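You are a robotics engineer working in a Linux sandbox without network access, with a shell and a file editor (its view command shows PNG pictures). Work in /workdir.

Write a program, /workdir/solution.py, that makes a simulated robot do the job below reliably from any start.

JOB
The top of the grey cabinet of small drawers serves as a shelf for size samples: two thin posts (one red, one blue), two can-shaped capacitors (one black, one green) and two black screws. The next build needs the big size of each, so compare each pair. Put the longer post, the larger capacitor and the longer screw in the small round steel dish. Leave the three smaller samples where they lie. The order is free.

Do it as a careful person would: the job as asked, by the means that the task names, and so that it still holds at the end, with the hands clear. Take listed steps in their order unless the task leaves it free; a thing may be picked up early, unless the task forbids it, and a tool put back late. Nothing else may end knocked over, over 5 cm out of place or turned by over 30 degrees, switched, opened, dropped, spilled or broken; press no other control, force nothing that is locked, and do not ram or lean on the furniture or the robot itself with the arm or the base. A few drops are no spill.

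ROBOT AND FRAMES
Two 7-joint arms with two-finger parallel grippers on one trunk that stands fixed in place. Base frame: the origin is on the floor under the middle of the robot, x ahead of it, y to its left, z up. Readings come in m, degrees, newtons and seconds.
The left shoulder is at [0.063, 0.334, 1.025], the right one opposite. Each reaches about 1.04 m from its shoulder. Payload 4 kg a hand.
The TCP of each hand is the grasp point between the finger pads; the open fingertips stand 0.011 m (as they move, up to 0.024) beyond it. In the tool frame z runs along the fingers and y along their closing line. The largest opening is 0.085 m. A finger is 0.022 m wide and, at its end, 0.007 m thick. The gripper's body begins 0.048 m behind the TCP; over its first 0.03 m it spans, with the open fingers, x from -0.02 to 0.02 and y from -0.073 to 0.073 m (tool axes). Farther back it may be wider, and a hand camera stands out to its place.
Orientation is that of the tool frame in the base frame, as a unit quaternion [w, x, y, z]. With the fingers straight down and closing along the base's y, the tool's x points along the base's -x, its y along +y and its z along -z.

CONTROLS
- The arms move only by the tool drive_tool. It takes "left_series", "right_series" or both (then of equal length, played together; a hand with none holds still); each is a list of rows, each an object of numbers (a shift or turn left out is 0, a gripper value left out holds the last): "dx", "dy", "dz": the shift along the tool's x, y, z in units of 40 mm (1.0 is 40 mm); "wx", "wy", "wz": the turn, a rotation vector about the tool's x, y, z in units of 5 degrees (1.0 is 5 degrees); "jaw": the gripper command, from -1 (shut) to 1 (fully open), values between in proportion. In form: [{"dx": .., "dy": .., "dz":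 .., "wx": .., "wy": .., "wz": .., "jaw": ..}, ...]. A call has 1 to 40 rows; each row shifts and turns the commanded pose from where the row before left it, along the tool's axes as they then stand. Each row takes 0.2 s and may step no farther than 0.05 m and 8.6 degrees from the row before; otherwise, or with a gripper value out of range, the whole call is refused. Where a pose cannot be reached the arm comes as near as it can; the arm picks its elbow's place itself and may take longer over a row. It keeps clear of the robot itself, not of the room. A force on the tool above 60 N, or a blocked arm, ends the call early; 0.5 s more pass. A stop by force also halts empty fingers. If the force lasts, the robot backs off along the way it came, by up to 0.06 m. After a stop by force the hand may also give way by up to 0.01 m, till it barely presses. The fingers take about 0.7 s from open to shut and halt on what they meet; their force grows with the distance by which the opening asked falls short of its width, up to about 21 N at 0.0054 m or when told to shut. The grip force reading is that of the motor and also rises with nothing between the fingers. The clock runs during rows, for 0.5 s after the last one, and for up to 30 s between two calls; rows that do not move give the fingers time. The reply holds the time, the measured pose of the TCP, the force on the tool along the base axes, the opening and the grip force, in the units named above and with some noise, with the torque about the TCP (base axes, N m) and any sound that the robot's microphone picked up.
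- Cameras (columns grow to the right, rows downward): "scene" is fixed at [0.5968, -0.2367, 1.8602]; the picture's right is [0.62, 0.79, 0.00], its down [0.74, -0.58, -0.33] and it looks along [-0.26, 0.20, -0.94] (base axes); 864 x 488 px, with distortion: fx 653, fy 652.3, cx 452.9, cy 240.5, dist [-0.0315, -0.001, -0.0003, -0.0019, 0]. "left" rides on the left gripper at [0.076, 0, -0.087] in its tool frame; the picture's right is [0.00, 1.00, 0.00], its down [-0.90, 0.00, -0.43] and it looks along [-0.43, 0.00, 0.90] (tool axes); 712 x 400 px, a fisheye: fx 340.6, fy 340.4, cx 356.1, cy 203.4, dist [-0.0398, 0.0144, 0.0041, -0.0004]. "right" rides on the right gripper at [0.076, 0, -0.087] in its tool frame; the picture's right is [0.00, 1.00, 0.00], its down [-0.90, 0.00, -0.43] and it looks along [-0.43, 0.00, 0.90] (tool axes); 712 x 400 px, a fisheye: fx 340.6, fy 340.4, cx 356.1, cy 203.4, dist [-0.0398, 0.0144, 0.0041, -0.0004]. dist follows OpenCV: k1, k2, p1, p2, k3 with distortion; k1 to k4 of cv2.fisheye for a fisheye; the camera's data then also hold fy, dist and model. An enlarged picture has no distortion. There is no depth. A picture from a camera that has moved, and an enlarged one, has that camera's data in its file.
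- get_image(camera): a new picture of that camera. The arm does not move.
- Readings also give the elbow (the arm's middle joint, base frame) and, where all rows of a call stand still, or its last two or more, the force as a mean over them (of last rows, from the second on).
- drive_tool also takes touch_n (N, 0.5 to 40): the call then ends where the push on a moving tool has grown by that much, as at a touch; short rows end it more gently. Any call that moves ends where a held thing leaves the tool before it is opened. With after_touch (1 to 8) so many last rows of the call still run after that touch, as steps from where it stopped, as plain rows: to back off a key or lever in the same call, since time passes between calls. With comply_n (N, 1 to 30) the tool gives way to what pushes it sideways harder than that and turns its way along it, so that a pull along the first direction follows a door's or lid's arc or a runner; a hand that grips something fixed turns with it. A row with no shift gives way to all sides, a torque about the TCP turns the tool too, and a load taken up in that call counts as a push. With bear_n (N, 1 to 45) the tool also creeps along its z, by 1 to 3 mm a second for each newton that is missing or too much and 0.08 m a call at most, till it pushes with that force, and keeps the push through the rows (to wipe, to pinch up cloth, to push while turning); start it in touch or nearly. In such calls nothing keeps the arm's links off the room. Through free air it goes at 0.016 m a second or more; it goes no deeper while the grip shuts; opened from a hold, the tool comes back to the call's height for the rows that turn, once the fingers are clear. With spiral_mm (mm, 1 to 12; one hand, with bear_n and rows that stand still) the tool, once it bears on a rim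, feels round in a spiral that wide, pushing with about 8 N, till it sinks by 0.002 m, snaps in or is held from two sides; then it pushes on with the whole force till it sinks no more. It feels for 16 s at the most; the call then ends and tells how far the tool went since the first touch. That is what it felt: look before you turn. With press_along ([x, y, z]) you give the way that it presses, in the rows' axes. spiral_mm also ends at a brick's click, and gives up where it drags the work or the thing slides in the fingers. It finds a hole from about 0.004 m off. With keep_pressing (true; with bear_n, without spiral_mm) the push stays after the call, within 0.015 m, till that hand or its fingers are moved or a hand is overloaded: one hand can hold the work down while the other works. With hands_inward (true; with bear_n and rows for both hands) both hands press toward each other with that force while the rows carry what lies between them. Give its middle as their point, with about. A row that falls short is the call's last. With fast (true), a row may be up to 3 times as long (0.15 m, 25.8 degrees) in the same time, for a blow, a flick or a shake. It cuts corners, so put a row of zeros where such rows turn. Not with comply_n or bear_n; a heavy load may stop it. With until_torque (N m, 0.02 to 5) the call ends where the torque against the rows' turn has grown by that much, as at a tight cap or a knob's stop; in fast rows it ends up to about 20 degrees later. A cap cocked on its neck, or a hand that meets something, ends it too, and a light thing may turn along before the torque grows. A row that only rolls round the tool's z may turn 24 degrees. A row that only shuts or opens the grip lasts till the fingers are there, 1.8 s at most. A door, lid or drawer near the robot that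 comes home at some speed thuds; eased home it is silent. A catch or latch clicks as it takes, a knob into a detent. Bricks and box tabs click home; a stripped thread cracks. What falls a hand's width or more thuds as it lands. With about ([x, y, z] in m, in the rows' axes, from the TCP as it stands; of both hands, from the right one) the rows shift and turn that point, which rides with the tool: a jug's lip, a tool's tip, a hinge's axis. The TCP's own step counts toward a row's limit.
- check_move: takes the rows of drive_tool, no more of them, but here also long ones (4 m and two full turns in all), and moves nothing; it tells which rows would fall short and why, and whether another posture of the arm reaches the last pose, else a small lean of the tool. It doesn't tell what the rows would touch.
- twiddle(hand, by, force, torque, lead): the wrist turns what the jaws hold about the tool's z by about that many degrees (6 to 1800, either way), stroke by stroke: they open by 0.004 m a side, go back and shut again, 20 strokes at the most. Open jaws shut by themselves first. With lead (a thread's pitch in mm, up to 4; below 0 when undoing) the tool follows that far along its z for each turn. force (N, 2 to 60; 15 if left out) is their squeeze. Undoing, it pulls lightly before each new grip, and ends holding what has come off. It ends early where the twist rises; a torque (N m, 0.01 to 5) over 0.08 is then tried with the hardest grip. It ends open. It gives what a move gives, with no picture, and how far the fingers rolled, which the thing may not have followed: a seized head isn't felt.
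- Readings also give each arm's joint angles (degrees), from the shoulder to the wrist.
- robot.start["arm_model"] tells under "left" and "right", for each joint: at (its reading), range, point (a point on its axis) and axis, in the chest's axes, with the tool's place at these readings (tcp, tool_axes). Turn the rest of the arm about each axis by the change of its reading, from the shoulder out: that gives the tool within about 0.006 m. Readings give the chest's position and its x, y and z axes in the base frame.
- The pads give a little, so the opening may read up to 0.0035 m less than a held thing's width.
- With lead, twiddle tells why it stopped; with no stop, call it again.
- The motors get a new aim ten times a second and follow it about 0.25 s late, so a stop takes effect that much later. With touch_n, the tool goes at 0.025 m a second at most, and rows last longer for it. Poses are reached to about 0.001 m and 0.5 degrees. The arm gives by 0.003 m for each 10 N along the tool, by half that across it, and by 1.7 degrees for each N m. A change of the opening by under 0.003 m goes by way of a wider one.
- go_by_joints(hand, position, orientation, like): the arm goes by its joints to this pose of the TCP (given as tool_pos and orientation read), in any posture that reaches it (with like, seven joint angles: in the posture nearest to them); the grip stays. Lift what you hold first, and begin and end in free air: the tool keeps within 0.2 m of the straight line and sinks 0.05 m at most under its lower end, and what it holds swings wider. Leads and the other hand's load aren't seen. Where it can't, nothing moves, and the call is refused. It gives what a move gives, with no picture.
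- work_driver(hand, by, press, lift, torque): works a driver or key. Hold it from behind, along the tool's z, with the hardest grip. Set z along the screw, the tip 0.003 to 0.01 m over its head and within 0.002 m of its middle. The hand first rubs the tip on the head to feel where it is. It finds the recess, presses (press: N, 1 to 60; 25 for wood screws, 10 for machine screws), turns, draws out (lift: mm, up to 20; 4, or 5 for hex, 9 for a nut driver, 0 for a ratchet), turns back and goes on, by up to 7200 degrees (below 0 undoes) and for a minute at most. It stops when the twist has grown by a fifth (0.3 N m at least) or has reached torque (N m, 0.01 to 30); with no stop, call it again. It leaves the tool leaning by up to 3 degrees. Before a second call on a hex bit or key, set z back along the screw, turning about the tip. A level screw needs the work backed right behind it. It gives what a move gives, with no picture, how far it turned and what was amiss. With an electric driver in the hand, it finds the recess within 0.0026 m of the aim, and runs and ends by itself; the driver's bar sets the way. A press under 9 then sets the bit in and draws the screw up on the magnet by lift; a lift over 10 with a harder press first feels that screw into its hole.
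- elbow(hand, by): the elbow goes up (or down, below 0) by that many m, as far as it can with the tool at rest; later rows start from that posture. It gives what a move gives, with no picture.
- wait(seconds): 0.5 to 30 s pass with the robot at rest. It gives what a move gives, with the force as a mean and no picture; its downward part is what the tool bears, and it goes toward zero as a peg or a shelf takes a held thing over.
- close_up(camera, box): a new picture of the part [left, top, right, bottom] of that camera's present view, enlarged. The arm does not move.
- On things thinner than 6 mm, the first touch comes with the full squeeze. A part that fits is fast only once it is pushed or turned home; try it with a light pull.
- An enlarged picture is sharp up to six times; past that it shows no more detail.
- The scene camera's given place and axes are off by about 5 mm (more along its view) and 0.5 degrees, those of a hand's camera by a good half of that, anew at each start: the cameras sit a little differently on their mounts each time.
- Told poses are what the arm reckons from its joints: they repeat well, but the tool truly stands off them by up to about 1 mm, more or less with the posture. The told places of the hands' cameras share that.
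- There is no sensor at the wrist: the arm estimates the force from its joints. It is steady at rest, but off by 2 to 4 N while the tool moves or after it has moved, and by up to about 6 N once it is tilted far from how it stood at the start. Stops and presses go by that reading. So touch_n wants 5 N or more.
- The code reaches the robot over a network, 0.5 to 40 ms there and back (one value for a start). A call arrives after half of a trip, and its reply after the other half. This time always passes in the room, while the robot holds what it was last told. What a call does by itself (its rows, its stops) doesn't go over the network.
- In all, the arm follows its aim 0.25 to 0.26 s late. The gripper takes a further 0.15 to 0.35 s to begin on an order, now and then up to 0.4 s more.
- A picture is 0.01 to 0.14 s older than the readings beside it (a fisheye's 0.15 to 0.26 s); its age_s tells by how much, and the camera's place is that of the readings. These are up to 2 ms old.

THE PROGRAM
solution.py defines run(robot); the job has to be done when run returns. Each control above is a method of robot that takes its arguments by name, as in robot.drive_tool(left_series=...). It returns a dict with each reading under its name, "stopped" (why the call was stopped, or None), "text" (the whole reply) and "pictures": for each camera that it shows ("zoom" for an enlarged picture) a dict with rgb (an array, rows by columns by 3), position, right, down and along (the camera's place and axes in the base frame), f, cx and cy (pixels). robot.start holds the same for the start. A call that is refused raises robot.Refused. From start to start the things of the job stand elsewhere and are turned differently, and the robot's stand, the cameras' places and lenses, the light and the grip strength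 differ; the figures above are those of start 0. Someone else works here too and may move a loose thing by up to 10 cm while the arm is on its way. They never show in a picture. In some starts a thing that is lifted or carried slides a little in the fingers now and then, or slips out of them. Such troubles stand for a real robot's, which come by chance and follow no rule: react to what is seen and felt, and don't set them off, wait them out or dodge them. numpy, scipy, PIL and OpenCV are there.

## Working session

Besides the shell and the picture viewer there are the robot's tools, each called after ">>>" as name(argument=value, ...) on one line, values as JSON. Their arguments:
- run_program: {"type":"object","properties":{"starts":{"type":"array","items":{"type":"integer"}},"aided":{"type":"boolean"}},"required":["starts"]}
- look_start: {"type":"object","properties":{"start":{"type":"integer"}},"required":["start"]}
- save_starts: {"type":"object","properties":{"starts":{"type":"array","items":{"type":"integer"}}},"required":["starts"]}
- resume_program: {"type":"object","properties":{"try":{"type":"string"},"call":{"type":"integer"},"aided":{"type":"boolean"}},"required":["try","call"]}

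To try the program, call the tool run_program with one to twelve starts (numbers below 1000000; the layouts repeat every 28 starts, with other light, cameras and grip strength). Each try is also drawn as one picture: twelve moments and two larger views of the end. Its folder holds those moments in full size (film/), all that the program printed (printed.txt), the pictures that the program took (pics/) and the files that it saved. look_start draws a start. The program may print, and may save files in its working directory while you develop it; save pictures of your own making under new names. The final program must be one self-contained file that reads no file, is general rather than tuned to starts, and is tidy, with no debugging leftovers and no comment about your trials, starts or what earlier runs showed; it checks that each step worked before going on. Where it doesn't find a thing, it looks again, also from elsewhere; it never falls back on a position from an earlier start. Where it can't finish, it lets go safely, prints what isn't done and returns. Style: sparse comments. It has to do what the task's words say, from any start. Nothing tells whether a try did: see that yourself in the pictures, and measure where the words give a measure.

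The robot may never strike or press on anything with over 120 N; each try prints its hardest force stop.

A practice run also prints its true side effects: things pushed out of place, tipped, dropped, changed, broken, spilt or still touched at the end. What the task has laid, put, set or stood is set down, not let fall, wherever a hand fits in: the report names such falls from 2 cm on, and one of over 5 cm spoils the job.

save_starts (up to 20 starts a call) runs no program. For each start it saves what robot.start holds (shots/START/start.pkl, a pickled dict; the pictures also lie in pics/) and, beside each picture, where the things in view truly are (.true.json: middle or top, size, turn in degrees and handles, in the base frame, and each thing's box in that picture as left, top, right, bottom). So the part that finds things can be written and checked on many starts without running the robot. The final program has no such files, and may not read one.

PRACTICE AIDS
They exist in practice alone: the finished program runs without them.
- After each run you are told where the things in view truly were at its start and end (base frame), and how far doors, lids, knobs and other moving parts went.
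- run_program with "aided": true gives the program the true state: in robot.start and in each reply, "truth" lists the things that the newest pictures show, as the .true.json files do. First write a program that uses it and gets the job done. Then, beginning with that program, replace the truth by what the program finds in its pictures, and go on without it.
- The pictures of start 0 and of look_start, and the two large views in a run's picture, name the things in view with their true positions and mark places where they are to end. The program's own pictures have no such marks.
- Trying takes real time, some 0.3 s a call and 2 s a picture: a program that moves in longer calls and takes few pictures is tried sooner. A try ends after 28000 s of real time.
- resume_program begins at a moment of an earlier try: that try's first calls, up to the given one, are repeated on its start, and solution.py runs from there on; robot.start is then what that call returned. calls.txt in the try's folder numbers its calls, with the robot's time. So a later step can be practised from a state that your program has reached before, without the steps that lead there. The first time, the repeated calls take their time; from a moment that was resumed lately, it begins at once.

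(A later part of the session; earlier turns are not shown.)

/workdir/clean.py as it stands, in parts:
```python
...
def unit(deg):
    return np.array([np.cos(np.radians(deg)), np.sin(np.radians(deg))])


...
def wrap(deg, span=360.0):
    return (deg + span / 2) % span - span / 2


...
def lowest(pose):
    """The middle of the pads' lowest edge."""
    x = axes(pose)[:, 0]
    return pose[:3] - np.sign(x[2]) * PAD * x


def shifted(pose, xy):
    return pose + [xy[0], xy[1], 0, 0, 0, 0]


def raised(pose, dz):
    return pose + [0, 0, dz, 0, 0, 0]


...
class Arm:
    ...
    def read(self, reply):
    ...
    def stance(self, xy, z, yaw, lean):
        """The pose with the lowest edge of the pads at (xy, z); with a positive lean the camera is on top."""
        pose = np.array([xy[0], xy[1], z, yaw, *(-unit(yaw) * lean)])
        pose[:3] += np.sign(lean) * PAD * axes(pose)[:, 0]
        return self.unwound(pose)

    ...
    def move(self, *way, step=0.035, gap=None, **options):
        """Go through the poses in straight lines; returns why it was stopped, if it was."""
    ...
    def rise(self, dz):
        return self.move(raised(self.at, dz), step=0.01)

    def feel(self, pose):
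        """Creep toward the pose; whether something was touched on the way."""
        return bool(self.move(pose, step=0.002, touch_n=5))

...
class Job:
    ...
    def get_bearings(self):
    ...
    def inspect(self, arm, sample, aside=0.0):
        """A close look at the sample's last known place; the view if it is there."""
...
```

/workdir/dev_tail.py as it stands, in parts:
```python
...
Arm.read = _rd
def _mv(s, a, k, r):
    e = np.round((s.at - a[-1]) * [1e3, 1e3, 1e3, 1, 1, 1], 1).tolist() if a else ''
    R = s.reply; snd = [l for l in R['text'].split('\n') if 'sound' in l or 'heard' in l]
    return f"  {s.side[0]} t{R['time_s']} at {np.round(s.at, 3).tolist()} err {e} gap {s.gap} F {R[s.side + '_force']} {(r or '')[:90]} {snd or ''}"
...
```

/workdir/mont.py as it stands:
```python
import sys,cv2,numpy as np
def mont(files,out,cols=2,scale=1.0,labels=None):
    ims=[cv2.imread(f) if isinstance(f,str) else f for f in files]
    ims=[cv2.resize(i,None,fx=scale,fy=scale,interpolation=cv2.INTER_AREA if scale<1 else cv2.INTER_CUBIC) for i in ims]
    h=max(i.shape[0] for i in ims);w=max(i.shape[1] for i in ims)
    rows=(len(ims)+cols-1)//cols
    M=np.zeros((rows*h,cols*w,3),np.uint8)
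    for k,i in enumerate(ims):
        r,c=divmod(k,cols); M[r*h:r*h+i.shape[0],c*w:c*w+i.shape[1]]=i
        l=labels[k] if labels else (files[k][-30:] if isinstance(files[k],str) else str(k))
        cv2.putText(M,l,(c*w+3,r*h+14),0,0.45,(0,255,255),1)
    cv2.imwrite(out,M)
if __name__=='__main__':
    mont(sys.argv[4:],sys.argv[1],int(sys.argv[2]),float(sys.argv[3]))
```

```bash
cd /workdir && cat > exp_tail.py <<'EOF'

def run(robot):
    job = Job(robot)
    job.get_bearings()
    s = job.wanted[1]
    arm = job.main
    out = []
    def rd():
        r = robot.wait(seconds=0.5); arm.read(r); return r
    for rep in range(2):
      for lean in (25, 10, 1, 35):
        for dz in (0.001, 0.0005, 0.0, -0.0005, -0.001):
            if not job.inspect(arm, s):
                print('lost'); open('exp.txt', 'w').write('\n'.join(out)); return
            yaw = job.yaw + wrap(s.angle - job.yaw, 180)
            heel = min(0.006 if lean > 3 else 0.011, 0.001 / np.tan(np.radians(lean)))
            pose = arm.stance(s.xy - heel * unit(yaw), 1.05, yaw, lean)
            arm.move(raised(pose, 0.025), raised(pose, 0.008), gap=0.023)
            arm.feel(raised(pose, -0.022))
            z0 = lowest(arm.at)[2]
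            r = rd(); z1 = lowest(arm.at)[2]; f1 = r['left_force'][2]
            arm.move(raised(arm.at, dz)); z2 = lowest(arm.at)[2]
            arm.move(gap=0)
            r = rd(); z3 = lowest(arm.at)[2]; f3 = r['left_force'][2]; g3 = arm.gap
            at = arm.at
            arm.rise(0.012)
            r = rd(); g4 = arm.gap
            out.append(f'lean {lean} dz {dz*1e3:+.1f} touch {1e3*(z0-1.05):+.1f} rest {1e3*(z1-1.05):+.1f} F {f1} set {1e3*(z2-1.05):+.1f} shut {1e3*(z3-1.05):+.1f} F {f3} gap {g3*1e3:.1f} lifted {g4*1e3:.1f}')
            if arm.holding:
                arm.move(raised(at, 0.0008), step=0.004)
                arm.move(gap=0.012)
            arm.rise(0.03)
    open('exp.txt', 'w').write('\n'.join(out))
EOF
cat clean.py exp_tail.py > solution.py
```

```text
(no output)
```

>>> run_program(starts=[34], aided=true)

```text
start 34: the program ran to its end; ended at 127 s after 86 calls; force stops 0; side effects: none; picture: runs/008_start34/film.png
truly, at the start (base frame, m): long standoff middle [0.491, -0.028, 1.053], turned -90.0 degrees; steel parts dish middle [0.552, 0.172, 0.759], turned -87.0 degrees; large capacitor middle [0.492, -0.121, 1.056], turned -90.0 degrees; long screw middle [0.491, -0.224, 1.053], turned -90.0 degrees; ferrite ring middle [0.46, -0.184, 0.983], turned -84.0 degrees; small capacitor middle [0.551, -0.177, 1.054], turned -90.0 degrees; short standoff middle [0.551, -0.08, 1.053], turned -90.0 degrees; FERRITES drawer middle [0.514, -0.199, 0.999], slid to 0.0 (shut 0.0, open 0.125); SPACERS drawer middle [0.514, -0.102, 0.999], slid to 0.0 (shut 0.0, open 0.125); SKIDS drawer middle [0.514, -0.005, 0.999], slid to 0.0 (shut 0.0, open 0.125); plug cover middle [0.46, -0.29, 0.985], turned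 -100.0 degrees; PLUG CAPS drawer middle [0.514, -0.296, 0.999], slid to 0.0 (shut 0.0, open 0.125); WASHERS drawer middle [0.514, -0.199, 0.926], slid to 0.0 (shut 0.0, open 0.125); CAPS 1000 drawer middle [0.514, -0.102, 0.926], slid to 0.0 (shut 0.0, open 0.125); CAPS 470 drawer middle [0.514, -0.005, 0.926], slid to 0.0 (shut 0.0, open 0.125); small parts cabinet middle [0.52, -0.15, 0.9], turned -90.0 degrees
truly, at the end (base frame, m): long standoff middle [0.491, -0.028, 1.053], turned -90.0 degrees; steel parts dish middle [0.552, 0.172, 0.759], turned -87.0 degrees; large capacitor middle [0.492, -0.121, 1.056], turned -90.0 degrees; long screw middle [0.493, -0.222, 1.053], turned -83.0 degrees; small capacitor middle [0.551, -0.177, 1.054], turned -90.0 degrees; short screw middle [0.551, -0.273, 1.053], turned -90.0 degrees; FERRITES drawer middle [0.514, -0.199, 0.999], slid to 0.0 (shut 0.0, open 0.125); ferrite ring middle [0.46, -0.184, 0.983], turned -84.0 degrees; PLUG CAPS drawer middle [0.514, -0.296, 0.999], slid to 0.0 (shut 0.0, open 0.125); plug cover middle [0.46, -0.29, 0.985], turned -100.0 degrees; SPACERS drawer middle [0.514, -0.102, 0.999], slid to 0.0 (shut 0.0, open 0.125); short standoff middle [0.551, -0.08, 1.053], turned -90.0 degrees; WASHERS drawer middle [0.514, -0.199, 0.926], slid to 0.0 (shut 0.0, open 0.125); GROMMETS drawer middle [0.514, -0.296, 0.926], slid to 0.0 (shut 0.0, open 0.125); small parts cabinet middle [0.52, -0.15, 0.9], turned -90.0 degrees; CAPS 1000 drawer middle [0.514, -0.102, 0.926], slid to 0.0 (shut 0.0, open 0.125)
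truly, parts that move: FERRITES drawer slides from 0 (shut) to 125 (open) mm: 0 at the start, 0 to 0 on the way, 0 at the end; SPACERS drawer slides from 0 (shut) to 125 (open) mm: 0 at the start, 0 to 0 on the way, 0 at the end; SKIDS drawer slides from 0 (shut) to 125 (open) mm: 0 at the start, 0 to 0 on the way, 0 at the end; PLUG CAPS drawer slides from 0 (shut) to 125 (open) mm: 0 at the start, 0 to 0 on the way, 0 at the end; WASHERS drawer slides from 0 (shut) to 125 (open) mm: 0 at the start, 0 to 0 on the way, 0 at the end; CAPS 1000 drawer slides from 0 (shut) to 125 (open) mm: 0 at the start, 0 to 0 on the way, 0 at the end; CAPS 470 drawer slides from 0 (shut) to 125 (open) mm: 0 at the start, 0 to 0 on the way, 0 at the end; GROMMETS drawer slides from 0 (shut) to 125 (open) mm: 0 at the start, 0 to 0 on the way, 0 at the end
post: blue 37 mm against red 21 mm
screw: black 32 mm against black 11 mm
capacitor: green 21 mm against black 14 mm
lost
```

```bash
cd /workdir && cat runs/008_start34/exp.txt; echo; ls runs/008_start34/pics | tail -3; tail -5 runs/008_start34/calls.txt | cut -c1-200
```

```text
lean 25 dz +1.0 touch -0.3 rest -0.3 F 1.5 set +0.6 shut +2.6 F 1.2 gap 0.0 lifted 0.0
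lean 25 dz +0.5 touch -0.4 rest -0.4 F 2.2 set -0.4 shut +0.0 F 0.6 gap 2.9 lifted 2.9
lean 25 dz +0.0 touch -0.3 rest -0.3 F 1.0 set -0.3 shut -0.3 F 0.9 gap 2.9 lifted 0.0
lean 25 dz -0.5 touch -0.4 rest -0.4 F 2.9 set -0.4 shut -0.3 F 2.9 gap 2.9 lifted 0.0
lean 25 dz -1.0 touch -0.4 rest -0.4 F 0.9 set -0.4 shut -0.3 F 2.1 gap 2.9 lifted 2.9
lean 10 dz +1.0 touch -0.3 rest -0.3 F 1.2 set +0.8 shut +3.0 F 2.6 gap 0.0 lifted 0.0
093_zoom.png
106_zoom.json
106_zoom.png
82 124.0 s drive_tool
83 125.0 s wait
84 126.0 s drive_tool
85 127.1 s drive_tool
86 127.1 s close_up
```

```bash
cd /workdir && ls runs/008_start34/pics/*zoom.png | tail -4 | xargs python3 mont.py v/m.png 2 0.6; sed -n 60,90p runs/008_start34/calls.txt | tr '\n' ';' | cut -c1-900
```

```text
60 92.6 s drive_tool;61 94.5 s drive_tool;62 94.5 s close_up;63 96.6 s drive_tool;64 98.7 s drive_tool;65 99.7 s wait;66 100.8 s drive_tool;67 102.5 s drive_tool;68 103.5 s wait;69 104.8 s drive_tool;70 105.8 s wait;71 107.4 s drive_tool;72 108.5 s drive_tool;73 110.2 s drive_tool;74 111.9 s drive_tool;75 111.9 s close_up;76 114.0 s drive_tool;77 118.5 s drive_tool;78 119.5 s wait;79 120.6 s drive_tool;80 121.9 s drive_tool;81 122.9 s wait;82 124.0 s drive_tool;83 125.0 s wait;84 126.0 s drive_tool;85 127.1 s drive_tool;86 127.1 s close_up;
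```

View /workdir/v/m.png

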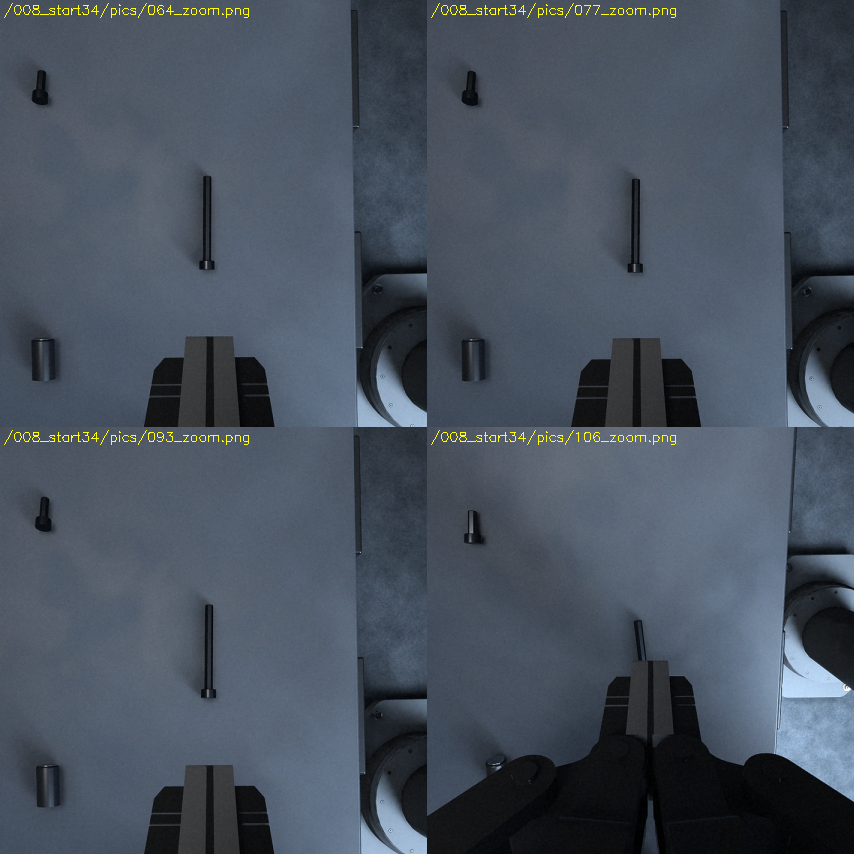

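```bash
cd /workdir && cat > exp_tail.py <<'EOF'

def run(robot):
    job = Job(robot)
    job.get_bearings()
    s = job.wanted[1]
    arm = job.main
    home = s.xy.copy()
    out = []
    def rd():
        r = robot.wait(seconds=0.5); arm.read(r); return r
    def go(*way, **k):
        if arm.move(*way, **k): arm.move(way[-1], **k)
    for rep in range(4):
      for lean, along, dz in ((25, 0, 0), (12, 0, 0), (1, 0, 0), (25, 0.008, 0), (25, 0, -0.002), (1, 0, -0.002), (6, 0.003, 0)):
            if not (job.inspect(arm, s) or job.inspect(arm, s)):
                print('lost'); open('exp.txt', 'w').write('\n'.join(out)); return
            yaw = job.yaw + wrap(s.angle - job.yaw, 180)
            heel = min(0.006 if lean > 3 else 0.011, 0.001 / np.tan(np.radians(lean)))
            pose = arm.stance(s.xy - (heel + along) * unit(yaw), 1.05, yaw, lean)
            arm.move(raised(pose, 0.025), raised(pose, 0.008), gap=0.023)
            arm.feel(raised(pose, -0.022))
            z0 = lowest(arm.at)[2]
            if dz: arm.move(raised(arm.at, dz))
            arm.move(gap=0)
            r = rd(); z3 = lowest(arm.at)[2]; f3 = r['left_force'][2]; g3 = arm.gap
            at = arm.at
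            gs = []
            arm.rise(0.008); gs.append(arm.gap)
            up = arm.at
            for k in range(2):
                if arm.holding:
                    arm.move(shifted(up, (0, 0.02)), shifted(up, (0, -0.02)), shifted(up, (0.015, 0)), up); gs.append(arm.gap)
            if arm.holding:
                arm.read(robot.wait(seconds=8)); gs.append(arm.gap)
            out.append(f'lean {lean} along {along} dz {dz*1e3:+.1f} touch {1e3*(z0-1.05):+.1f} shut {1e3*(z3-1.05):+.1f} F {f3} gap {g3*1e3:.1f} then {[round(g*1e3,1) for g in gs]}')
            if arm.holding:
                back = shifted(at, home - s.xy); back[3] = job.yaw
                arm.move(raised(back, 0.008), raised(back, 0.001), step=0.004)
                arm.move(gap=0.012)
                s.xy = home
            go(raised(arm.at, 0.03))
    open('exp.txt', 'w').write('\n'.join(out))
EOF
cat clean.py exp_tail.py > solution.py
```

```text
(no output)
```

>>> run_program(starts=[34,0], aided=true)

```text
start 34: the program ran to its end; ended at 93 s after 44 calls; force stops 0; side effects: none; picture: runs/009_start34/film.png
truly, at the start (base frame, m): long standoff middle [0.491, -0.028, 1.053], turned -90.0 degrees; steel parts dish middle [0.552, 0.172, 0.759], turned -87.0 degrees; large capacitor middle [0.492, -0.121, 1.056], turned -90.0 degrees; long screw middle [0.491, -0.224, 1.053], turned -90.0 degrees; ferrite ring middle [0.46, -0.184, 0.983], turned -84.0 degrees; small capacitor middle [0.551, -0.177, 1.054], turned -90.0 degrees; short standoff middle [0.551, -0.08, 1.053], turned -90.0 degrees; FERRITES drawer middle [0.514, -0.199, 0.999], slid to 0.0 (shut 0.0, open 0.125); SPACERS drawer middle [0.514, -0.102, 0.999], slid to 0.0 (shut 0.0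, open 0.125); SKIDS drawer middle [0.514, -0.005, 0.999], slid to 0.0 (shut 0.0, open 0.125); plug cover middle [0.46, -0.29, 0.985], turned -100.0 degrees; PLUG CAPS drawer middle [0.514, -0.296, 0.999], slid to 0.0 (shut 0.0, open 0.125); WASHERS drawer middle [0.514, -0.199, 0.926], slid to 0.0 (shut 0.0, open 0.125); CAPS 1000 drawer middle [0.514, -0.102, 0.926], slid to 0.0 (shut 0.0, open 0.125); CAPS 470 drawer middle [0.514, -0.005, 0.926], slid to 0.0 (shut 0.0, open 0.125); small parts cabinet middle [0.52, -0.15, 0.9], turned -90.0 degrees
truly, at the end (base frame, m): long standoff middle [0.491, -0.028, 1.053], turned -90.0 degrees; steel parts dish middle [0.552, 0.172, 0.759], turned -87.0 degrees; large capacitor middle [0.573, -0.137, 1.056], turned -117.0 degrees; long screw middle [0.492, -0.22, 1.053], turned -89.0 degrees; small capacitor middle [0.551, -0.177, 1.054], turned -90.0 degrees; short screw middle [0.551, -0.273, 1.053], turned -90.0 degrees; FERRITES drawer middle [0.514, -0.199, 0.999], slid to 0.0 (shut 0.0, open 0.125); ferrite ring middle [0.46, -0.184, 0.983], turned -84.0 degrees; PLUG CAPS drawer middle [0.514, -0.296, 0.999], slid to 0.0 (shut 0.0, open 0.125); plug cover middle [0.46, -0.29, 0.985], turned -100.0 degrees; SPACERS drawer middle [0.514, -0.102, 0.999], slid to 0.0 (shut 0.0, open 0.125); short standoff middle [0.551, -0.08, 1.053], turned -90.0 degrees; WASHERS drawer middle [0.514, -0.199, 0.926], slid to 0.0 (shut 0.0, open 0.125); GROMMETS drawer middle [0.514, -0.296, 0.926], slid to 0.0 (shut 0.0, open 0.125); CAPS 1000 drawer middle [0.514, -0.102, 0.926], slid to 0.0 (shut 0.0, open 0.125); small parts cabinet middle [0.52, -0.15, 0.9], turned -90.0 degrees
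truly, parts that move: FERRITES drawer slides from 0 (shut) to 125 (open) mm: 0 at the start, 0 to 0 on the way, 0 at the end; SPACERS drawer slides from 0 (shut) to 125 (open) mm: 0 at the start, 0 to 0 on the way, 0 at the end; SKIDS drawer slides from 0 (shut) to 125 (open) mm: 0 at the start, 0 to 0 on the way, 0 at the end; PLUG CAPS drawer slides from 0 (shut) to 125 (open) mm: 0 at the start, 0 to 0 on the way, 0 at the end; WASHERS drawer slides from 0 (shut) to 125 (open) mm: 0 at the start, 0 to 0 on the way, 0 at the end; CAPS 1000 drawer slides from 0 (shut) to 125 (open) mm: 0 at the start, 0 to 0 on the way, 0 at the end; CAPS 470 drawer slides from 0 (shut) to 125 (open) mm: 0 at the start, 0 to 0 on the way, 0 at the end; GROMMETS drawer slides from 0 (shut) to 125 (open) mm: 0 at the start, 0 to 0 on the way, 0 at the end
post: blue 38 mm against red 21 mm
screw: black 32 mm against black 11 mm
capacitor: green 22 mm against black 14 mm
lost

start 0: the program ran to its end; ended at 82 s after 41 calls; force stops 0; side effects: none; picture: runs/009_start0/film.png
truly, at the start (base frame, m): long standoff middle [0.491, -0.078, 1.053], turned -90.0 degrees; steel parts dish middle [0.532, 0.2, 0.759], turned 26.0 degrees; large capacitor middle [0.492, -0.171, 1.056], turned -90.0 degrees; long screw middle [0.491, -0.274, 1.053], turned -90.0 degrees; ferrite ring middle [0.46, -0.234, 0.983], turned -84.0 degrees; small capacitor middle [0.551, -0.227, 1.054], turned -90.0 degrees; short standoff middle [0.551, -0.13, 1.053], turned -90.0 degrees; SPACERS drawer middle [0.514, -0.152, 0.999], slid to 0.0 (shut 0.0, open 0.125); FERRITES drawer middle [0.514, -0.249, 0.999], slid to 0.0 (shut 0.0, open 0.125); SKIDS drawer middle [0.514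, -0.055, 0.999], slid to 0.0 (shut 0.0, open 0.125); short screw middle [0.551, -0.323, 1.053], turned -90.0 degrees; plug cover middle [0.46, -0.34, 0.985], turned -100.0 degrees; PLUG CAPS drawer middle [0.514, -0.346, 0.999], slid to 0.0 (shut 0.0, open 0.125); CAPS 1000 drawer middle [0.514, -0.152, 0.926], slid to 0.0 (shut 0.0, open 0.125); WASHERS drawer middle [0.514, -0.249, 0.926], slid to 0.0 (shut 0.0, open 0.125); CAPS 470 drawer middle [0.514, -0.055, 0.926], slid to 0.0 (shut 0.0, open 0.125)
truly, at the end (base frame, m): long standoff middle [0.491, -0.078, 1.053], turned -90.0 degrees; steel parts dish middle [0.532, 0.2, 0.759], turned 26.0 degrees; large capacitor middle [0.492, -0.171, 1.056], turned -90.0 degrees; long screw middle [0.488, -0.269, 1.052], turned -86.0 degrees; small capacitor middle [0.551, -0.227, 1.054], turned -90.0 degrees; FERRITES drawer middle [0.514, -0.249, 0.999], slid to 0.0 (shut 0.0, open 0.125); short screw middle [0.551, -0.323, 1.053], turned -90.0 degrees; ferrite ring middle [0.46, -0.234, 0.983], turned -84.0 degrees; SPACERS drawer middle [0.514, -0.152, 0.999], slid to 0.0 (shut 0.0, open 0.125); short standoff middle [0.551, -0.13, 1.053], turned -90.0 degrees; PLUG CAPS drawer middle [0.514, -0.346, 0.999], slid to 0.0 (shut 0.0, open 0.125); plug cover middle [0.46, -0.34, 0.985], turned -100.0 degrees; WASHERS drawer middle [0.514, -0.249, 0.926], slid to 0.0 (shut 0.0, open 0.125); CAPS 1000 drawer middle [0.514, -0.152, 0.926], slid to 0.0 (shut 0.0, open 0.125); GROMMETS drawer middle [0.514, -0.346, 0.926], slid to 0.0 (shut 0.0, open 0.125); small parts cabinet middle [0.52, -0.2, 0.9], turned -90.0 degrees
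truly, parts that move: SPACERS drawer slides from 0 (shut) to 125 (open) mm: 0 at the start, 0 to 0 on the way, 0 at the end; FERRITES drawer slides from 0 (shut) to 125 (open) mm: 0 at the start, 0 to 0 on the way, 0 at the end; SKIDS drawer slides from 0 (shut) to 125 (open) mm: 0 at the start, 0 to 0 on the way, 0 at the end; PLUG CAPS drawer slides from 0 (shut) to 125 (open) mm: 0 at the start, 0 to 0 on the way, 0 at the end; CAPS 1000 drawer slides from 0 (shut) to 125 (open) mm: 0 at the start, 0 to 0 on the way, 0 at the end; WASHERS drawer slides from 0 (shut) to 125 (open) mm: 0 at the start, 0 to 0 on the way, 0 at the end; CAPS 470 drawer slides from 0 (shut) to 125 (open) mm: 0 at the start, 0 to 0 on the way, 0 at the end; GROMMETS drawer slides from 0 (shut) to 125 (open) mm: 0 at the start, 0 to 0 on the way, 0 at the end
post: blue 37 mm against red 21 mm
screw: black 32 mm against black 11 mm
capacitor: green 22 mm against black 14 mm
lost
```

```bash
cd /workdir && for s in 34 0; do echo == $s; cat -n runs/009_start$s/exp.txt | sort -k3,3n -k5,5 -k7,7 -s; done
```

```text
== 34
     2	lean 12 along 0 dz +0.0 touch -0.4 shut -0.3 F -0.1 gap 2.9 then [2.9, 2.9, 2.9, 2.9]
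     1	lean 25 along 0 dz +0.0 touch -0.3 shut -0.2 F 1.4 gap 2.9 then [2.9, 2.9, 2.9, 2.9]
== 0
     2	lean 12 along 0 dz +0.0 touch -0.9 shut +1.5 F 5.4 gap 0.0 then [0.0]
     1	lean 25 along 0 dz +0.0 touch -1.2 shut -1.2 F 1.0 gap 2.7 then [2.7, 2.7, 2.7, 2.7]
```

```bash
cd /workdir && python3 mont.py v/m.png 2 0.6 $(ls runs/009_start34/pics/*zoom.png | tail -2) $(ls runs/009_start0/pics/*zoom.png | tail -2); tail -12 runs/009_start34/calls.txt | tr '\n' ';' | cut -c1-900
```

```text
33 70.6 s wait;34 71.8 s drive_tool;35 73.6 s drive_tool;36 75.5 s drive_tool;37 84.0 s wait;38 85.8 s drive_tool;39 86.9 s drive_tool;40 88.7 s drive_tool;41 90.1 s drive_tool;42 90.1 s close_up;43 92.5 s drive_tool;44 92.5 s close_up;
```

View /workdir/v/m.png

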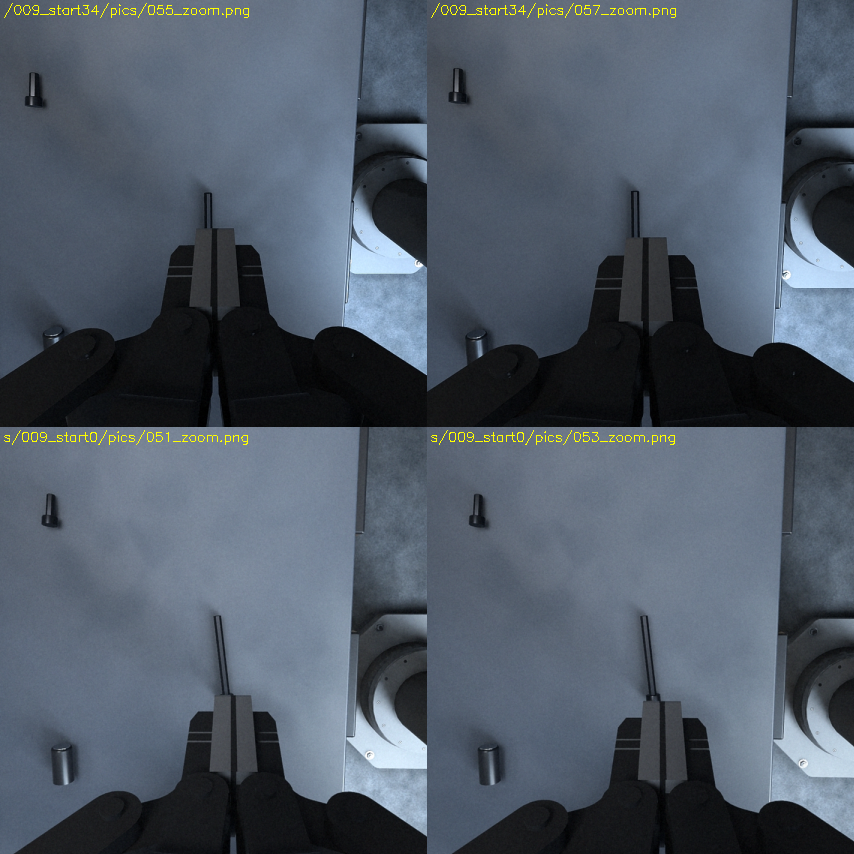

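```bash
cd /workdir && for r in 009_start34 009_start0; do for f in $(ls runs/$r/pics/*zoom.json | tail -4); do python3 -c "
import json,sys
d=json.load(open('$f')); print('$f'[-22:], {k:d[k] for k in ('position','along','right','f') if k in d})"; done; done; ls runs/009_start34/pics | tail -12 | tr '\n' ' '; ls runs/009_start34/
```

```text
t34/pics/021_zoom.json {'position': [0.4915, -0.2026, 1.23], 'along': [0.0003, 0.0119, -0.9999], 'right': [-1.0, -0.0023, -0.0003], 'f': 830.4}
t34/pics/038_zoom.json {'position': [0.4927, -0.2012, 1.2312], 'along': [-0.0035, 0.0128, -0.9999], 'right': [-1.0, 0.0032, 0.0036], 'f': 835.7}
t34/pics/055_zoom.json {'position': [0.4886, -0.2706, 1.1961], 'along': [0.01, 0.2034, -0.9791], 'right': [-0.9999, -0.0018, -0.0106], 'f': 670.8}
t34/pics/057_zoom.json {'position': [0.4871, -0.2676, 1.2043], 'along': [0.0083, 0.1944, -0.9809], 'right': [-1.0, -0.002, -0.0088], 'f': 719.2}
rt0/pics/038_zoom.json {'position': [0.4921, -0.2984, 1.2262], 'along': [0.0005, 0.0094, -0.9999], 'right': [-1.0, 0.0055, -0.0004], 'f': 789.4}
rt0/pics/040_zoom.json {'position': [0.4929, -0.2458, 1.2352], 'along': [-0.0039, 0.0053, -1.0], 'right': [-1.0, 0.0009, 0.0039], 'f': 833.9}
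rt0/pics/051_zoom.json {'position': [0.4804, -0.2937, 1.2013], 'along': [0.0293, 0.1419, -0.9895], 'right': [-0.9996, 0.0046, -0.0289], 'f': 694.1}
rt0/pics/053_zoom.json {'position': [0.4791, -0.2926, 1.2058], 'along': [0.031, 0.1398, -0.9897], 'right': [-0.9995, 0.0043, -0.0308], 'f': 716.2}
015_zoom.json 015_zoom.png 018_zoom.json 018_zoom.png 021_zoom.json 021_zoom.png 038_zoom.json 038_zoom.png 055_zoom.json 055_zoom.png 057_zoom.json 057_zoom.png calls.txt
exp.txt
film
film.png
pics
printed.txt
solution.py
```

```bash
cd /workdir && sed -i 's/for rep in range(4):/for rep in range(1):/; s/in ((25, 0, 0), (12, 0, 0), (1, 0, 0).*/in ((12, 0, 0), (25, 0, 0)):/' exp_tail.py && sed -i "s/snd = \[l for l in R\['text'\].split('\\\\n') if 'sound' in l or 'heard' in l\]/snd = [l[:200] for l in R['text'].split('\\\\n') if any(w in l for w in ('sound', 'heard', 'short', 'reach', 'limit'))]/" dev_tail.py && grep -n "snd =" dev_tail.py && cat clean.py exp_tail.py dev_tail.py > solution.py && sed -i "s/^def _mv(s, a, k, r):/def _mv(s, a, k, r):\n    _LOG.append(s.reply['text'][:400].replace('\\\\n', ' | ') if a and np.abs(s.at - a[-1])[:3].max() > 0.004 and not r else '')/" solution.py
```

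```text
30:    R = s.reply; snd = [l[:200] for l in R['text'].split('\n') if any(w in l for w in ('sound', 'heard', 'short', 'reach', 'limit'))]
```

>>> run_program(starts=[34], aided=true)

```text
start 34: the program ran to its end; ended at 69 s after 31 calls; force stops 0; side effects: none; picture: runs/010_start34/film.png
truly, at the start (base frame, m): long standoff middle [0.491, -0.028, 1.053], turned -90.0 degrees; steel parts dish middle [0.552, 0.172, 0.759], turned -87.0 degrees; large capacitor middle [0.492, -0.121, 1.056], turned -90.0 degrees; long screw middle [0.491, -0.224, 1.053], turned -90.0 degrees; ferrite ring middle [0.46, -0.184, 0.983], turned -84.0 degrees; small capacitor middle [0.551, -0.177, 1.054], turned -90.0 degrees; short standoff middle [0.551, -0.08, 1.053], turned -90.0 degrees; FERRITES drawer middle [0.514, -0.199, 0.999], slid to 0.0 (shut 0.0, open 0.125); SPACERS drawer middle [0.514, -0.102, 0.999], slid to 0.0 (shut 0.0, open 0.125); SKIDS drawer middle [0.514, -0.005, 0.999], slid to 0.0 (shut 0.0, open 0.125); plug cover middle [0.46, -0.29, 0.985], turned -100.0 degrees; PLUG CAPS drawer middle [0.514, -0.296, 0.999], slid to 0.0 (shut 0.0, open 0.125); WASHERS drawer middle [0.514, -0.199, 0.926], slid to 0.0 (shut 0.0, open 0.125); CAPS 1000 drawer middle [0.514, -0.102, 0.926], slid to 0.0 (shut 0.0, open 0.125); CAPS 470 drawer middle [0.514, -0.005, 0.926], slid to 0.0 (shut 0.0, open 0.125); small parts cabinet middle [0.52, -0.15, 0.9], turned -90.0 degrees
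truly, at the end (base frame, m): long standoff middle [0.491, -0.028, 1.053], turned -90.0 degrees; steel parts dish middle [0.552, 0.172, 0.759], turned -87.0 degrees; large capacitor middle [0.492, -0.121, 1.056], turned -90.0 degrees; long screw middle [0.491, -0.22, 1.053], turned -89.0 degrees; small capacitor middle [0.551, -0.177, 1.054], turned -90.0 degrees; short screw middle [0.551, -0.273, 1.053], turned -90.0 degrees; FERRITES drawer middle [0.514, -0.199, 0.999], slid to 0.0 (shut 0.0, open 0.125); ferrite ring middle [0.46, -0.184, 0.983], turned -84.0 degrees; PLUG CAPS drawer middle [0.514, -0.296, 0.999], slid to 0.0 (shut 0.0, open 0.125); plug cover middle [0.46, -0.29, 0.985], turned -100.0 degrees; SPACERS drawer middle [0.514, -0.102, 0.999], slid to 0.0 (shut 0.0, open 0.125); short standoff middle [0.551, -0.08, 1.053], turned -90.0 degrees; WASHERS drawer middle [0.514, -0.199, 0.926], slid to 0.0 (shut 0.0, open 0.125); GROMMETS drawer middle [0.514, -0.296, 0.926], slid to 0.0 (shut 0.0, open 0.125); small parts cabinet middle [0.52, -0.15, 0.9], turned -90.0 degrees; CAPS 1000 drawer middle [0.514, -0.102, 0.926], slid to 0.0 (shut 0.0, open 0.125)
truly, parts that move: FERRITES drawer slides from 0 (shut) to 125 (open) mm: 0 at the start, 0 to 0 on the way, 0 at the end; SPACERS drawer slides from 0 (shut) to 125 (open) mm: 0 at the start, 0 to 0 on the way, 0 at the end; SKIDS drawer slides from 0 (shut) to 125 (open) mm: 0 at the start, 0 to 0 on the way, 0 at the end; PLUG CAPS drawer slides from 0 (shut) to 125 (open) mm: 0 at the start, 0 to 0 on the way, 0 at the end; WASHERS drawer slides from 0 (shut) to 125 (open) mm: 0 at the start, 0 to 0 on the way, 0 at the end; CAPS 1000 drawer slides from 0 (shut) to 125 (open) mm: 0 at the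 start, 0 to 0 on the way, 0 at the end; CAPS 470 drawer slides from 0 (shut) to 125 (open) mm: 0 at the start, 0 to 0 on the way, 0 at the end; GROMMETS drawer slides from 0 (shut) to 125 (open) mm: 0 at the start, 0 to 0 on the way, 0 at the end
post: blue 37 mm against red 21 mm
screw: black 32 mm against black 11 mm
capacitor: green 22 mm against black 14 mm
lost
```

```bash
cd /workdir && grep -v '^$' runs/010_start34/log.txt | tail -26 | cut -c1-420
```

```text
  l t31.7 at [0.486, 0.25, 0.922, -90.249, 0.054, 24.987] err [0.0, 0.6, 0.0, -0.2, 0.1, -0.0] gap 0.0 F [1.9, -0.2, 1.0]  
  look #6
survey_dish True Dish(xy=array([0.55255124, 0.1702935 ]), radius=np.float64(0.04033002201698192), rim=np.float64(0.769200670009926)) offsets [ 0.00017138 -0.00160217  0.00011543] [-0.00183653  0.00160433 -0.001085  ]
  l t36.9 at [0.493, -0.178, 1.098, -89.751, 0.109, 24.829] err [1.4, -0.2, -0.7, 0.2, 0.1, -0.2] gap 0.0 F [1.0, -1.1, -0.5]  
  look #7
sight [left <screw shelf [0.4909, -0.2266] 90> shelf [0.4916, -0.2228] 0.0700] -> view
time_s: 39.5 | left_tool_pos: [0.4908, -0.2127, 1.1051] | left_orientation: [-0.092, -0.701, 0.701, -0.096] | left_force: [1.2, -0.1, -0.1] | left_moment: [0.01, 0.14, 0.03] | left_grip_width: 0.0227 | left_gripper_force: 0.1 | left_joint angles: [47.2, 57.9, 11.9, 2.1, -22.4, 108.3, 38.9] | left_elbow: [0.307, 0.072, 1.2469] | left hand out of reach, approached as far as the arm can: row 2 (row 2: joint 4 at its e
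  l t39.5 at [0.491, -0.219, 1.082, -90.0, -0.325, 15.275] err [0.1, 13.5, 21.3, 0.0, -0.3, 3.3] gap 0.0227 F [1.2, -0.1, -0.1]  ['left hand out of reach, approached as far as the arm can: row 2 (row 2: joint 4 at its end (1 is at the shoulder); short by 0.015 m and 3.0 degrees)']
  l t43.7 at [0.49, -0.227, 1.052, -90.082, -0.234, 13.396] err [-0.9, 6.0, 22.2, -0.0, -0.2, 1.4] gap 0.0227 F [1.1, -0.8, 0.6] stopped in row 18 (left hand): the force on the tool changed by as much as was asked; the  
  l t45.2 at [0.491, -0.227, 1.052, -90.082, -0.234, 13.396] err  gap 0.0029 F [0.2, -1.2, -0.6]  
  l t49.4 at [0.49, -0.226, 1.059, -90.082, -0.153, 13.637] err [-1.1, 0.9, -1.4, 0.0, 0.1, 0.2] gap 0.0029 F [1.9, -2.2, -0.5]  
  l t51.2 at [0.489, -0.228, 1.059, -89.755, -0.435, 13.556] err [-0.8, -1.7, -0.0, 0.3, -0.3, -0.1] gap 0.0029 F [0.8, 0.1, -0.1]  ['left hand out of reach, approached as far as the arm can: row 3 (row 3: joint 4 at its end (1 is at the shoulder); short by 0.017 m and 0.0 degrees)']
  l t53.0 at [0.489, -0.229, 1.059, -90.163, -0.468, 13.808] err [-0.4, -2.9, -0.3, -0.1, -0.3, 0.2] gap 0.0029 F [-0.8, -0.3, 0.7]  ['left hand out of reach, approached as far as the arm can: row 3 (row 3: joint 4 at its end (1 is at the shoulder); short by 0.017 m and 0.0 degrees)']
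  l t63.2 at [0.491, -0.223, 1.053, -89.837, -0.182, 13.647] err [-0.9, 0.1, 0.0, 0.2, 0.1, 0.3] gap 0.0029 F [-0.2, -2.3, 1.0]  
  l t64.3 at [0.491, -0.223, 1.053, -89.837, -0.182, 13.647] err  gap 0.0122 F [-0.2, -2.1, 1.0]  
time_s: 65.6 | left_tool_pos: [0.4903, -0.2166, 1.087] | left_orientation: [0.082, 0.703, -0.701, 0.086] | left_force: [1.9, -1.2, -0.7] | left_moment: [0.12, 0.29, -0.08] | left_grip_width: 0.0122 | left_gripper_force: 0.0 | left_joint angles: [48.0, 59.3, 14.3, 2.1, -23.4, 108.2, 38.6] | left_elbow: [0.3072, 0.064, 1.2381] | left hand out of reach, approached as far as the arm can: row 1 (row 1: joint 4 at its en
  l t65.6 at [0.49, -0.222, 1.063, -89.837, -0.344, 13.646] err [-0.3, 0.7, -19.8, 0.0, -0.2, -0.0] gap 0.0122 F [1.9, -1.2, -0.7]  ['left hand out of reach, approached as far as the arm can: row 1 (row 1: joint 4 at its end (1 is at the shoulder); short by 0.019 m and 0.0 degrees)']
time_s: 67.0 | left_tool_pos: [0.4895, -0.2163, 1.0926] | left_orientation: [0.082, 0.704, -0.7, 0.089] | left_force: [0.0, -1.7, 0.5] | left_moment: [0.16, -0.06, -0.08] | left_grip_width: 0.0 | left_gripper_force: 32.5 | left_joint angles: [48.2, 58.4, 15.5, 3.0, -24.4, 107.7, 38.7] | left_elbow: [0.3041, 0.0659, 1.2443] | left hand out of reach, approached as far as the arm can: row 1 (row 1: joint 4 at its end 
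  l t67.0 at [0.49, -0.222, 1.069, -89.674, -0.608, 13.886] err [-1.9, -44.4, -29.4, 0.3, -0.6, -11.1] gap 0.0 F [0.0, -1.7, 0.5]  ['left hand out of reach, approached as far as the arm can: row 1 (row 1: joint 4 at its end (1 is at the shoulder); short by 0.03 m and 0.0 degrees)']
  look #8
sight [left <screw shelf [0.4916, -0.2228] 90> shelf [0.4916, -0.2228] 0.0700] -> None
time_s: 68.6 | left_tool_pos: [0.4888, -0.215, 1.0966] | left_orientation: [0.082, 0.704, -0.7, 0.09] | left_force: [2.7, -1.4, -1.9] | left_moment: [0.04, 0.35, -0.22] | left_grip_width: 0.0 | left_gripper_force: 33.1 | left_joint angles: [48.0, 58.7, 15.4, 1.6, -24.6, 108.7, 38.4] | left_elbow: [0.3051, 0.066, 1.2422] | left hand out of reach, approached as far as the arm can: row 1 (row 1: joint 4 at its end (1 
  l t68.6 at [0.489, -0.221, 1.073, -89.674, -0.689, 13.967] err [-2.6, -43.2, -25.3, 0.3, -0.7, -11.0] gap 0.0 F [2.7, -1.4, -1.9]  ['left hand out of reach, approached as far as the arm can: row 1 (row 1: joint 4 at its end (1 is at the shoulder); short by 0.025 m and 0.0 degrees)']
  look #9
sight [left <screw shelf [0.4916, -0.2228] 90> shelf [0.4916, -0.2228] 0.0700] -> None
cpu 9
```

```bash
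cd /workdir
cat > exp_tail.py <<'EOF'

def run(robot):
    job = Job(robot)
    job.get_bearings()
    s = job.wanted[1]
    job.main, job.helper = job.helper, job.main
    arm = job.main
    home = s.xy.copy()
    out = []
    def rd():
        r = robot.wait(seconds=0.5); arm.read(r); return r
    def go(*way, **k):
        if arm.move(*way, **k): arm.move(way[-1], **k)
    V = [(lean, dz, close) for dz in (0, 0.0013) for lean in (25, 10, 1) for close in ((0,), (0.007, 0), (0.007, 0.001))]
    for rep in range(2):
      for lean, dz, close in V:
            if not (job.inspect(arm, s) or job.inspect(arm, s)):
                print('lost'); open('exp.txt', 'w').write('\n'.join(out)); return
            yaw = job.yaw + wrap(s.angle - job.yaw, 180)
            heel = min(0.006 if lean > 3 else 0.011, 0.001 / np.tan(np.radians(lean)))
            pose = arm.stance(s.xy - heel * unit(yaw), 1.05, yaw, lean)
            arm.move(raised(pose, 0.025), raised(pose, 0.008), gap=0.02)
            arm.feel(raised(pose, -0.022))
            z0 = lowest(arm.at)[2]
            if dz: arm.move(raised(arm.at, dz))
            z1 = lowest(arm.at)[2]
            for g in close: arm.move(gap=g or 0)
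            r = rd(); z3 = lowest(arm.at)[2]; f3 = r['right_force'][2]; g3 = arm.gap
            at = arm.at
            gs = []
            arm.rise(0.008); gs.append(arm.gap)
            up = arm.at
            if arm.holding:
                arm.move(shifted(up, (0, 0.02)), shifted(up, (0, -0.02)), shifted(up, (0.015, 0)), up); gs.append(arm.gap)
            out.append(f'lean {lean} dz {dz*1e3:+.1f} close {str(close).replace(" ", "")} touch {1e3*(z0-1.05):+.1f} set {1e3*(z1-z0):+.1f} shut {1e3*(z3-z0):+.1f} grip {r["right_gripper_force"]} gap {g3*1e3:.1f} then {[round(g*1e3,1) for g in gs]}')
            if arm.holding:
                back = shifted(at, home - s.xy); back[3] = job.yaw
                arm.move(raised(back, 0.008), raised(back, 0.001), step=0.004)
                arm.move(gap=0.012)
                s.xy = home
            go(raised(arm.at, 0.03))
    open('exp.txt', 'w').write('\n'.join(out))
EOF
cat clean.py exp_tail.py > solution.py
```

```text
(no output)
```

>>> run_program(starts=[0], aided=true)

```text
start 0: the program ran to its end; ended at 49 s after 26 calls; force stops 0; side effects: none; picture: runs/011_start0/film.png
truly, at the start (base frame, m): long standoff middle [0.491, -0.078, 1.053], turned -90.0 degrees; steel parts dish middle [0.532, 0.2, 0.759], turned 26.0 degrees; large capacitor middle [0.492, -0.171, 1.056], turned -90.0 degrees; long screw middle [0.491, -0.274, 1.053], turned -90.0 degrees; ferrite ring middle [0.46, -0.234, 0.983], turned -84.0 degrees; small capacitor middle [0.551, -0.227, 1.054], turned -90.0 degrees; short standoff middle [0.551, -0.13, 1.053], turned -90.0 degrees; SPACERS drawer middle [0.514, -0.152, 0.999], slid to 0.0 (shut 0.0, open 0.125); FERRITES drawer middle [0.514, -0.249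, 0.999], slid to 0.0 (shut 0.0, open 0.125); SKIDS drawer middle [0.514, -0.055, 0.999], slid to 0.0 (shut 0.0, open 0.125); short screw middle [0.551, -0.323, 1.053], turned -90.0 degrees; plug cover middle [0.46, -0.34, 0.985], turned -100.0 degrees; PLUG CAPS drawer middle [0.514, -0.346, 0.999], slid to 0.0 (shut 0.0, open 0.125); CAPS 1000 drawer middle [0.514, -0.152, 0.926], slid to 0.0 (shut 0.0, open 0.125); WASHERS drawer middle [0.514, -0.249, 0.926], slid to 0.0 (shut 0.0, open 0.125); CAPS 470 drawer middle [0.514, -0.055, 0.926], slid to 0.0 (shut 0.0, open 0.125)
truly, at the end (base frame, m): long standoff middle [0.491, -0.078, 1.053], turned -90.0 degrees; steel parts dish middle [0.532, 0.2, 0.759], turned 26.0 degrees; large capacitor middle [0.492, -0.171, 1.056], turned -90.0 degrees; long screw middle [0.515, -0.214, 1.052], turned -101.0 degrees; small capacitor middle [0.551, -0.227, 1.054], turned -90.0 degrees; short standoff middle [0.551, -0.13, 1.053], turned -90.0 degrees; FERRITES drawer middle [0.514, -0.249, 0.999], slid to 0.0 (shut 0.0, open 0.125); short screw middle [0.551, -0.323, 1.053], turned -90.0 degrees; SPACERS drawer middle [0.514, -0.152, 0.999], slid to 0.0 (shut 0.0, open 0.125); ferrite ring middle [0.46, -0.234, 0.983], turned -84.0 degrees; PLUG CAPS drawer middle [0.514, -0.346, 0.999], slid to 0.0 (shut 0.0, open 0.125); plug cover middle [0.46, -0.34, 0.985], turned -100.0 degrees; WASHERS drawer middle [0.514, -0.249, 0.926], slid to 0.0 (shut 0.0, open 0.125); SKIDS drawer middle [0.514, -0.055, 0.999], slid to 0.0 (shut 0.0, open 0.125); CAPS 1000 drawer middle [0.514, -0.152, 0.926], slid to 0.0 (shut 0.0, open 0.125); small parts cabinet middle [0.52, -0.2, 0.9], turned -90.0 degrees
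truly, parts that move: SPACERS drawer slides from 0 (shut) to 125 (open) mm: 0 at the start, 0 to 0 on the way, 0 at the end; FERRITES drawer slides from 0 (shut) to 125 (open) mm: 0 at the start, 0 to 0 on the way, 0 at the end; SKIDS drawer slides from 0 (shut) to 125 (open) mm: 0 at the start, 0 to 0 on the way, 0 at the end; PLUG CAPS drawer slides from 0 (shut) to 125 (open) mm: 0 at the start, 0 to 0 on the way, 0 at the end; CAPS 1000 drawer slides from 0 (shut) to 125 (open) mm: 0 at the start, 0 to 0 on the way, 0 at the end; WASHERS drawer slides from 0 (shut) to 125 (open) mm: 0 at the start, 0 to 0 on the way, 0 at the end; CAPS 470 drawer slides from 0 (shut) to 125 (open) mm: 0 at the start, 0 to 0 on the way, 0 at the end; GROMMETS drawer slides from 0 (shut) to 125 (open) mm: 0 at the start, 0 to 0 on the way, 0 at the end
post: blue 37 mm against red 21 mm
screw: black 32 mm against black 11 mm
capacitor: green 22 mm against black 14 mm
lost
```

```bash
cd /workdir && sort -k4,4 -k2,2n -k6,6 -s runs/011_start0/exp.txt
```

```text
lean 25 dz +0.0 close (0,) touch -0.5 set +0.0 shut +0.0 grip 17.3 gap 0.0 then [0.0]
```

```bash
cd /workdir && sed -i 's/if not (job.inspect(arm, s) or job.inspect(arm, s)):/open("exp.txt", "w").write("\\n".join(out))\n            if not (job.inspect(arm, s) or job.search(s)):/' exp_tail.py && cat clean.py exp_tail.py > solution.py && python3 -c "import solution"
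```

```text
(no output)
```

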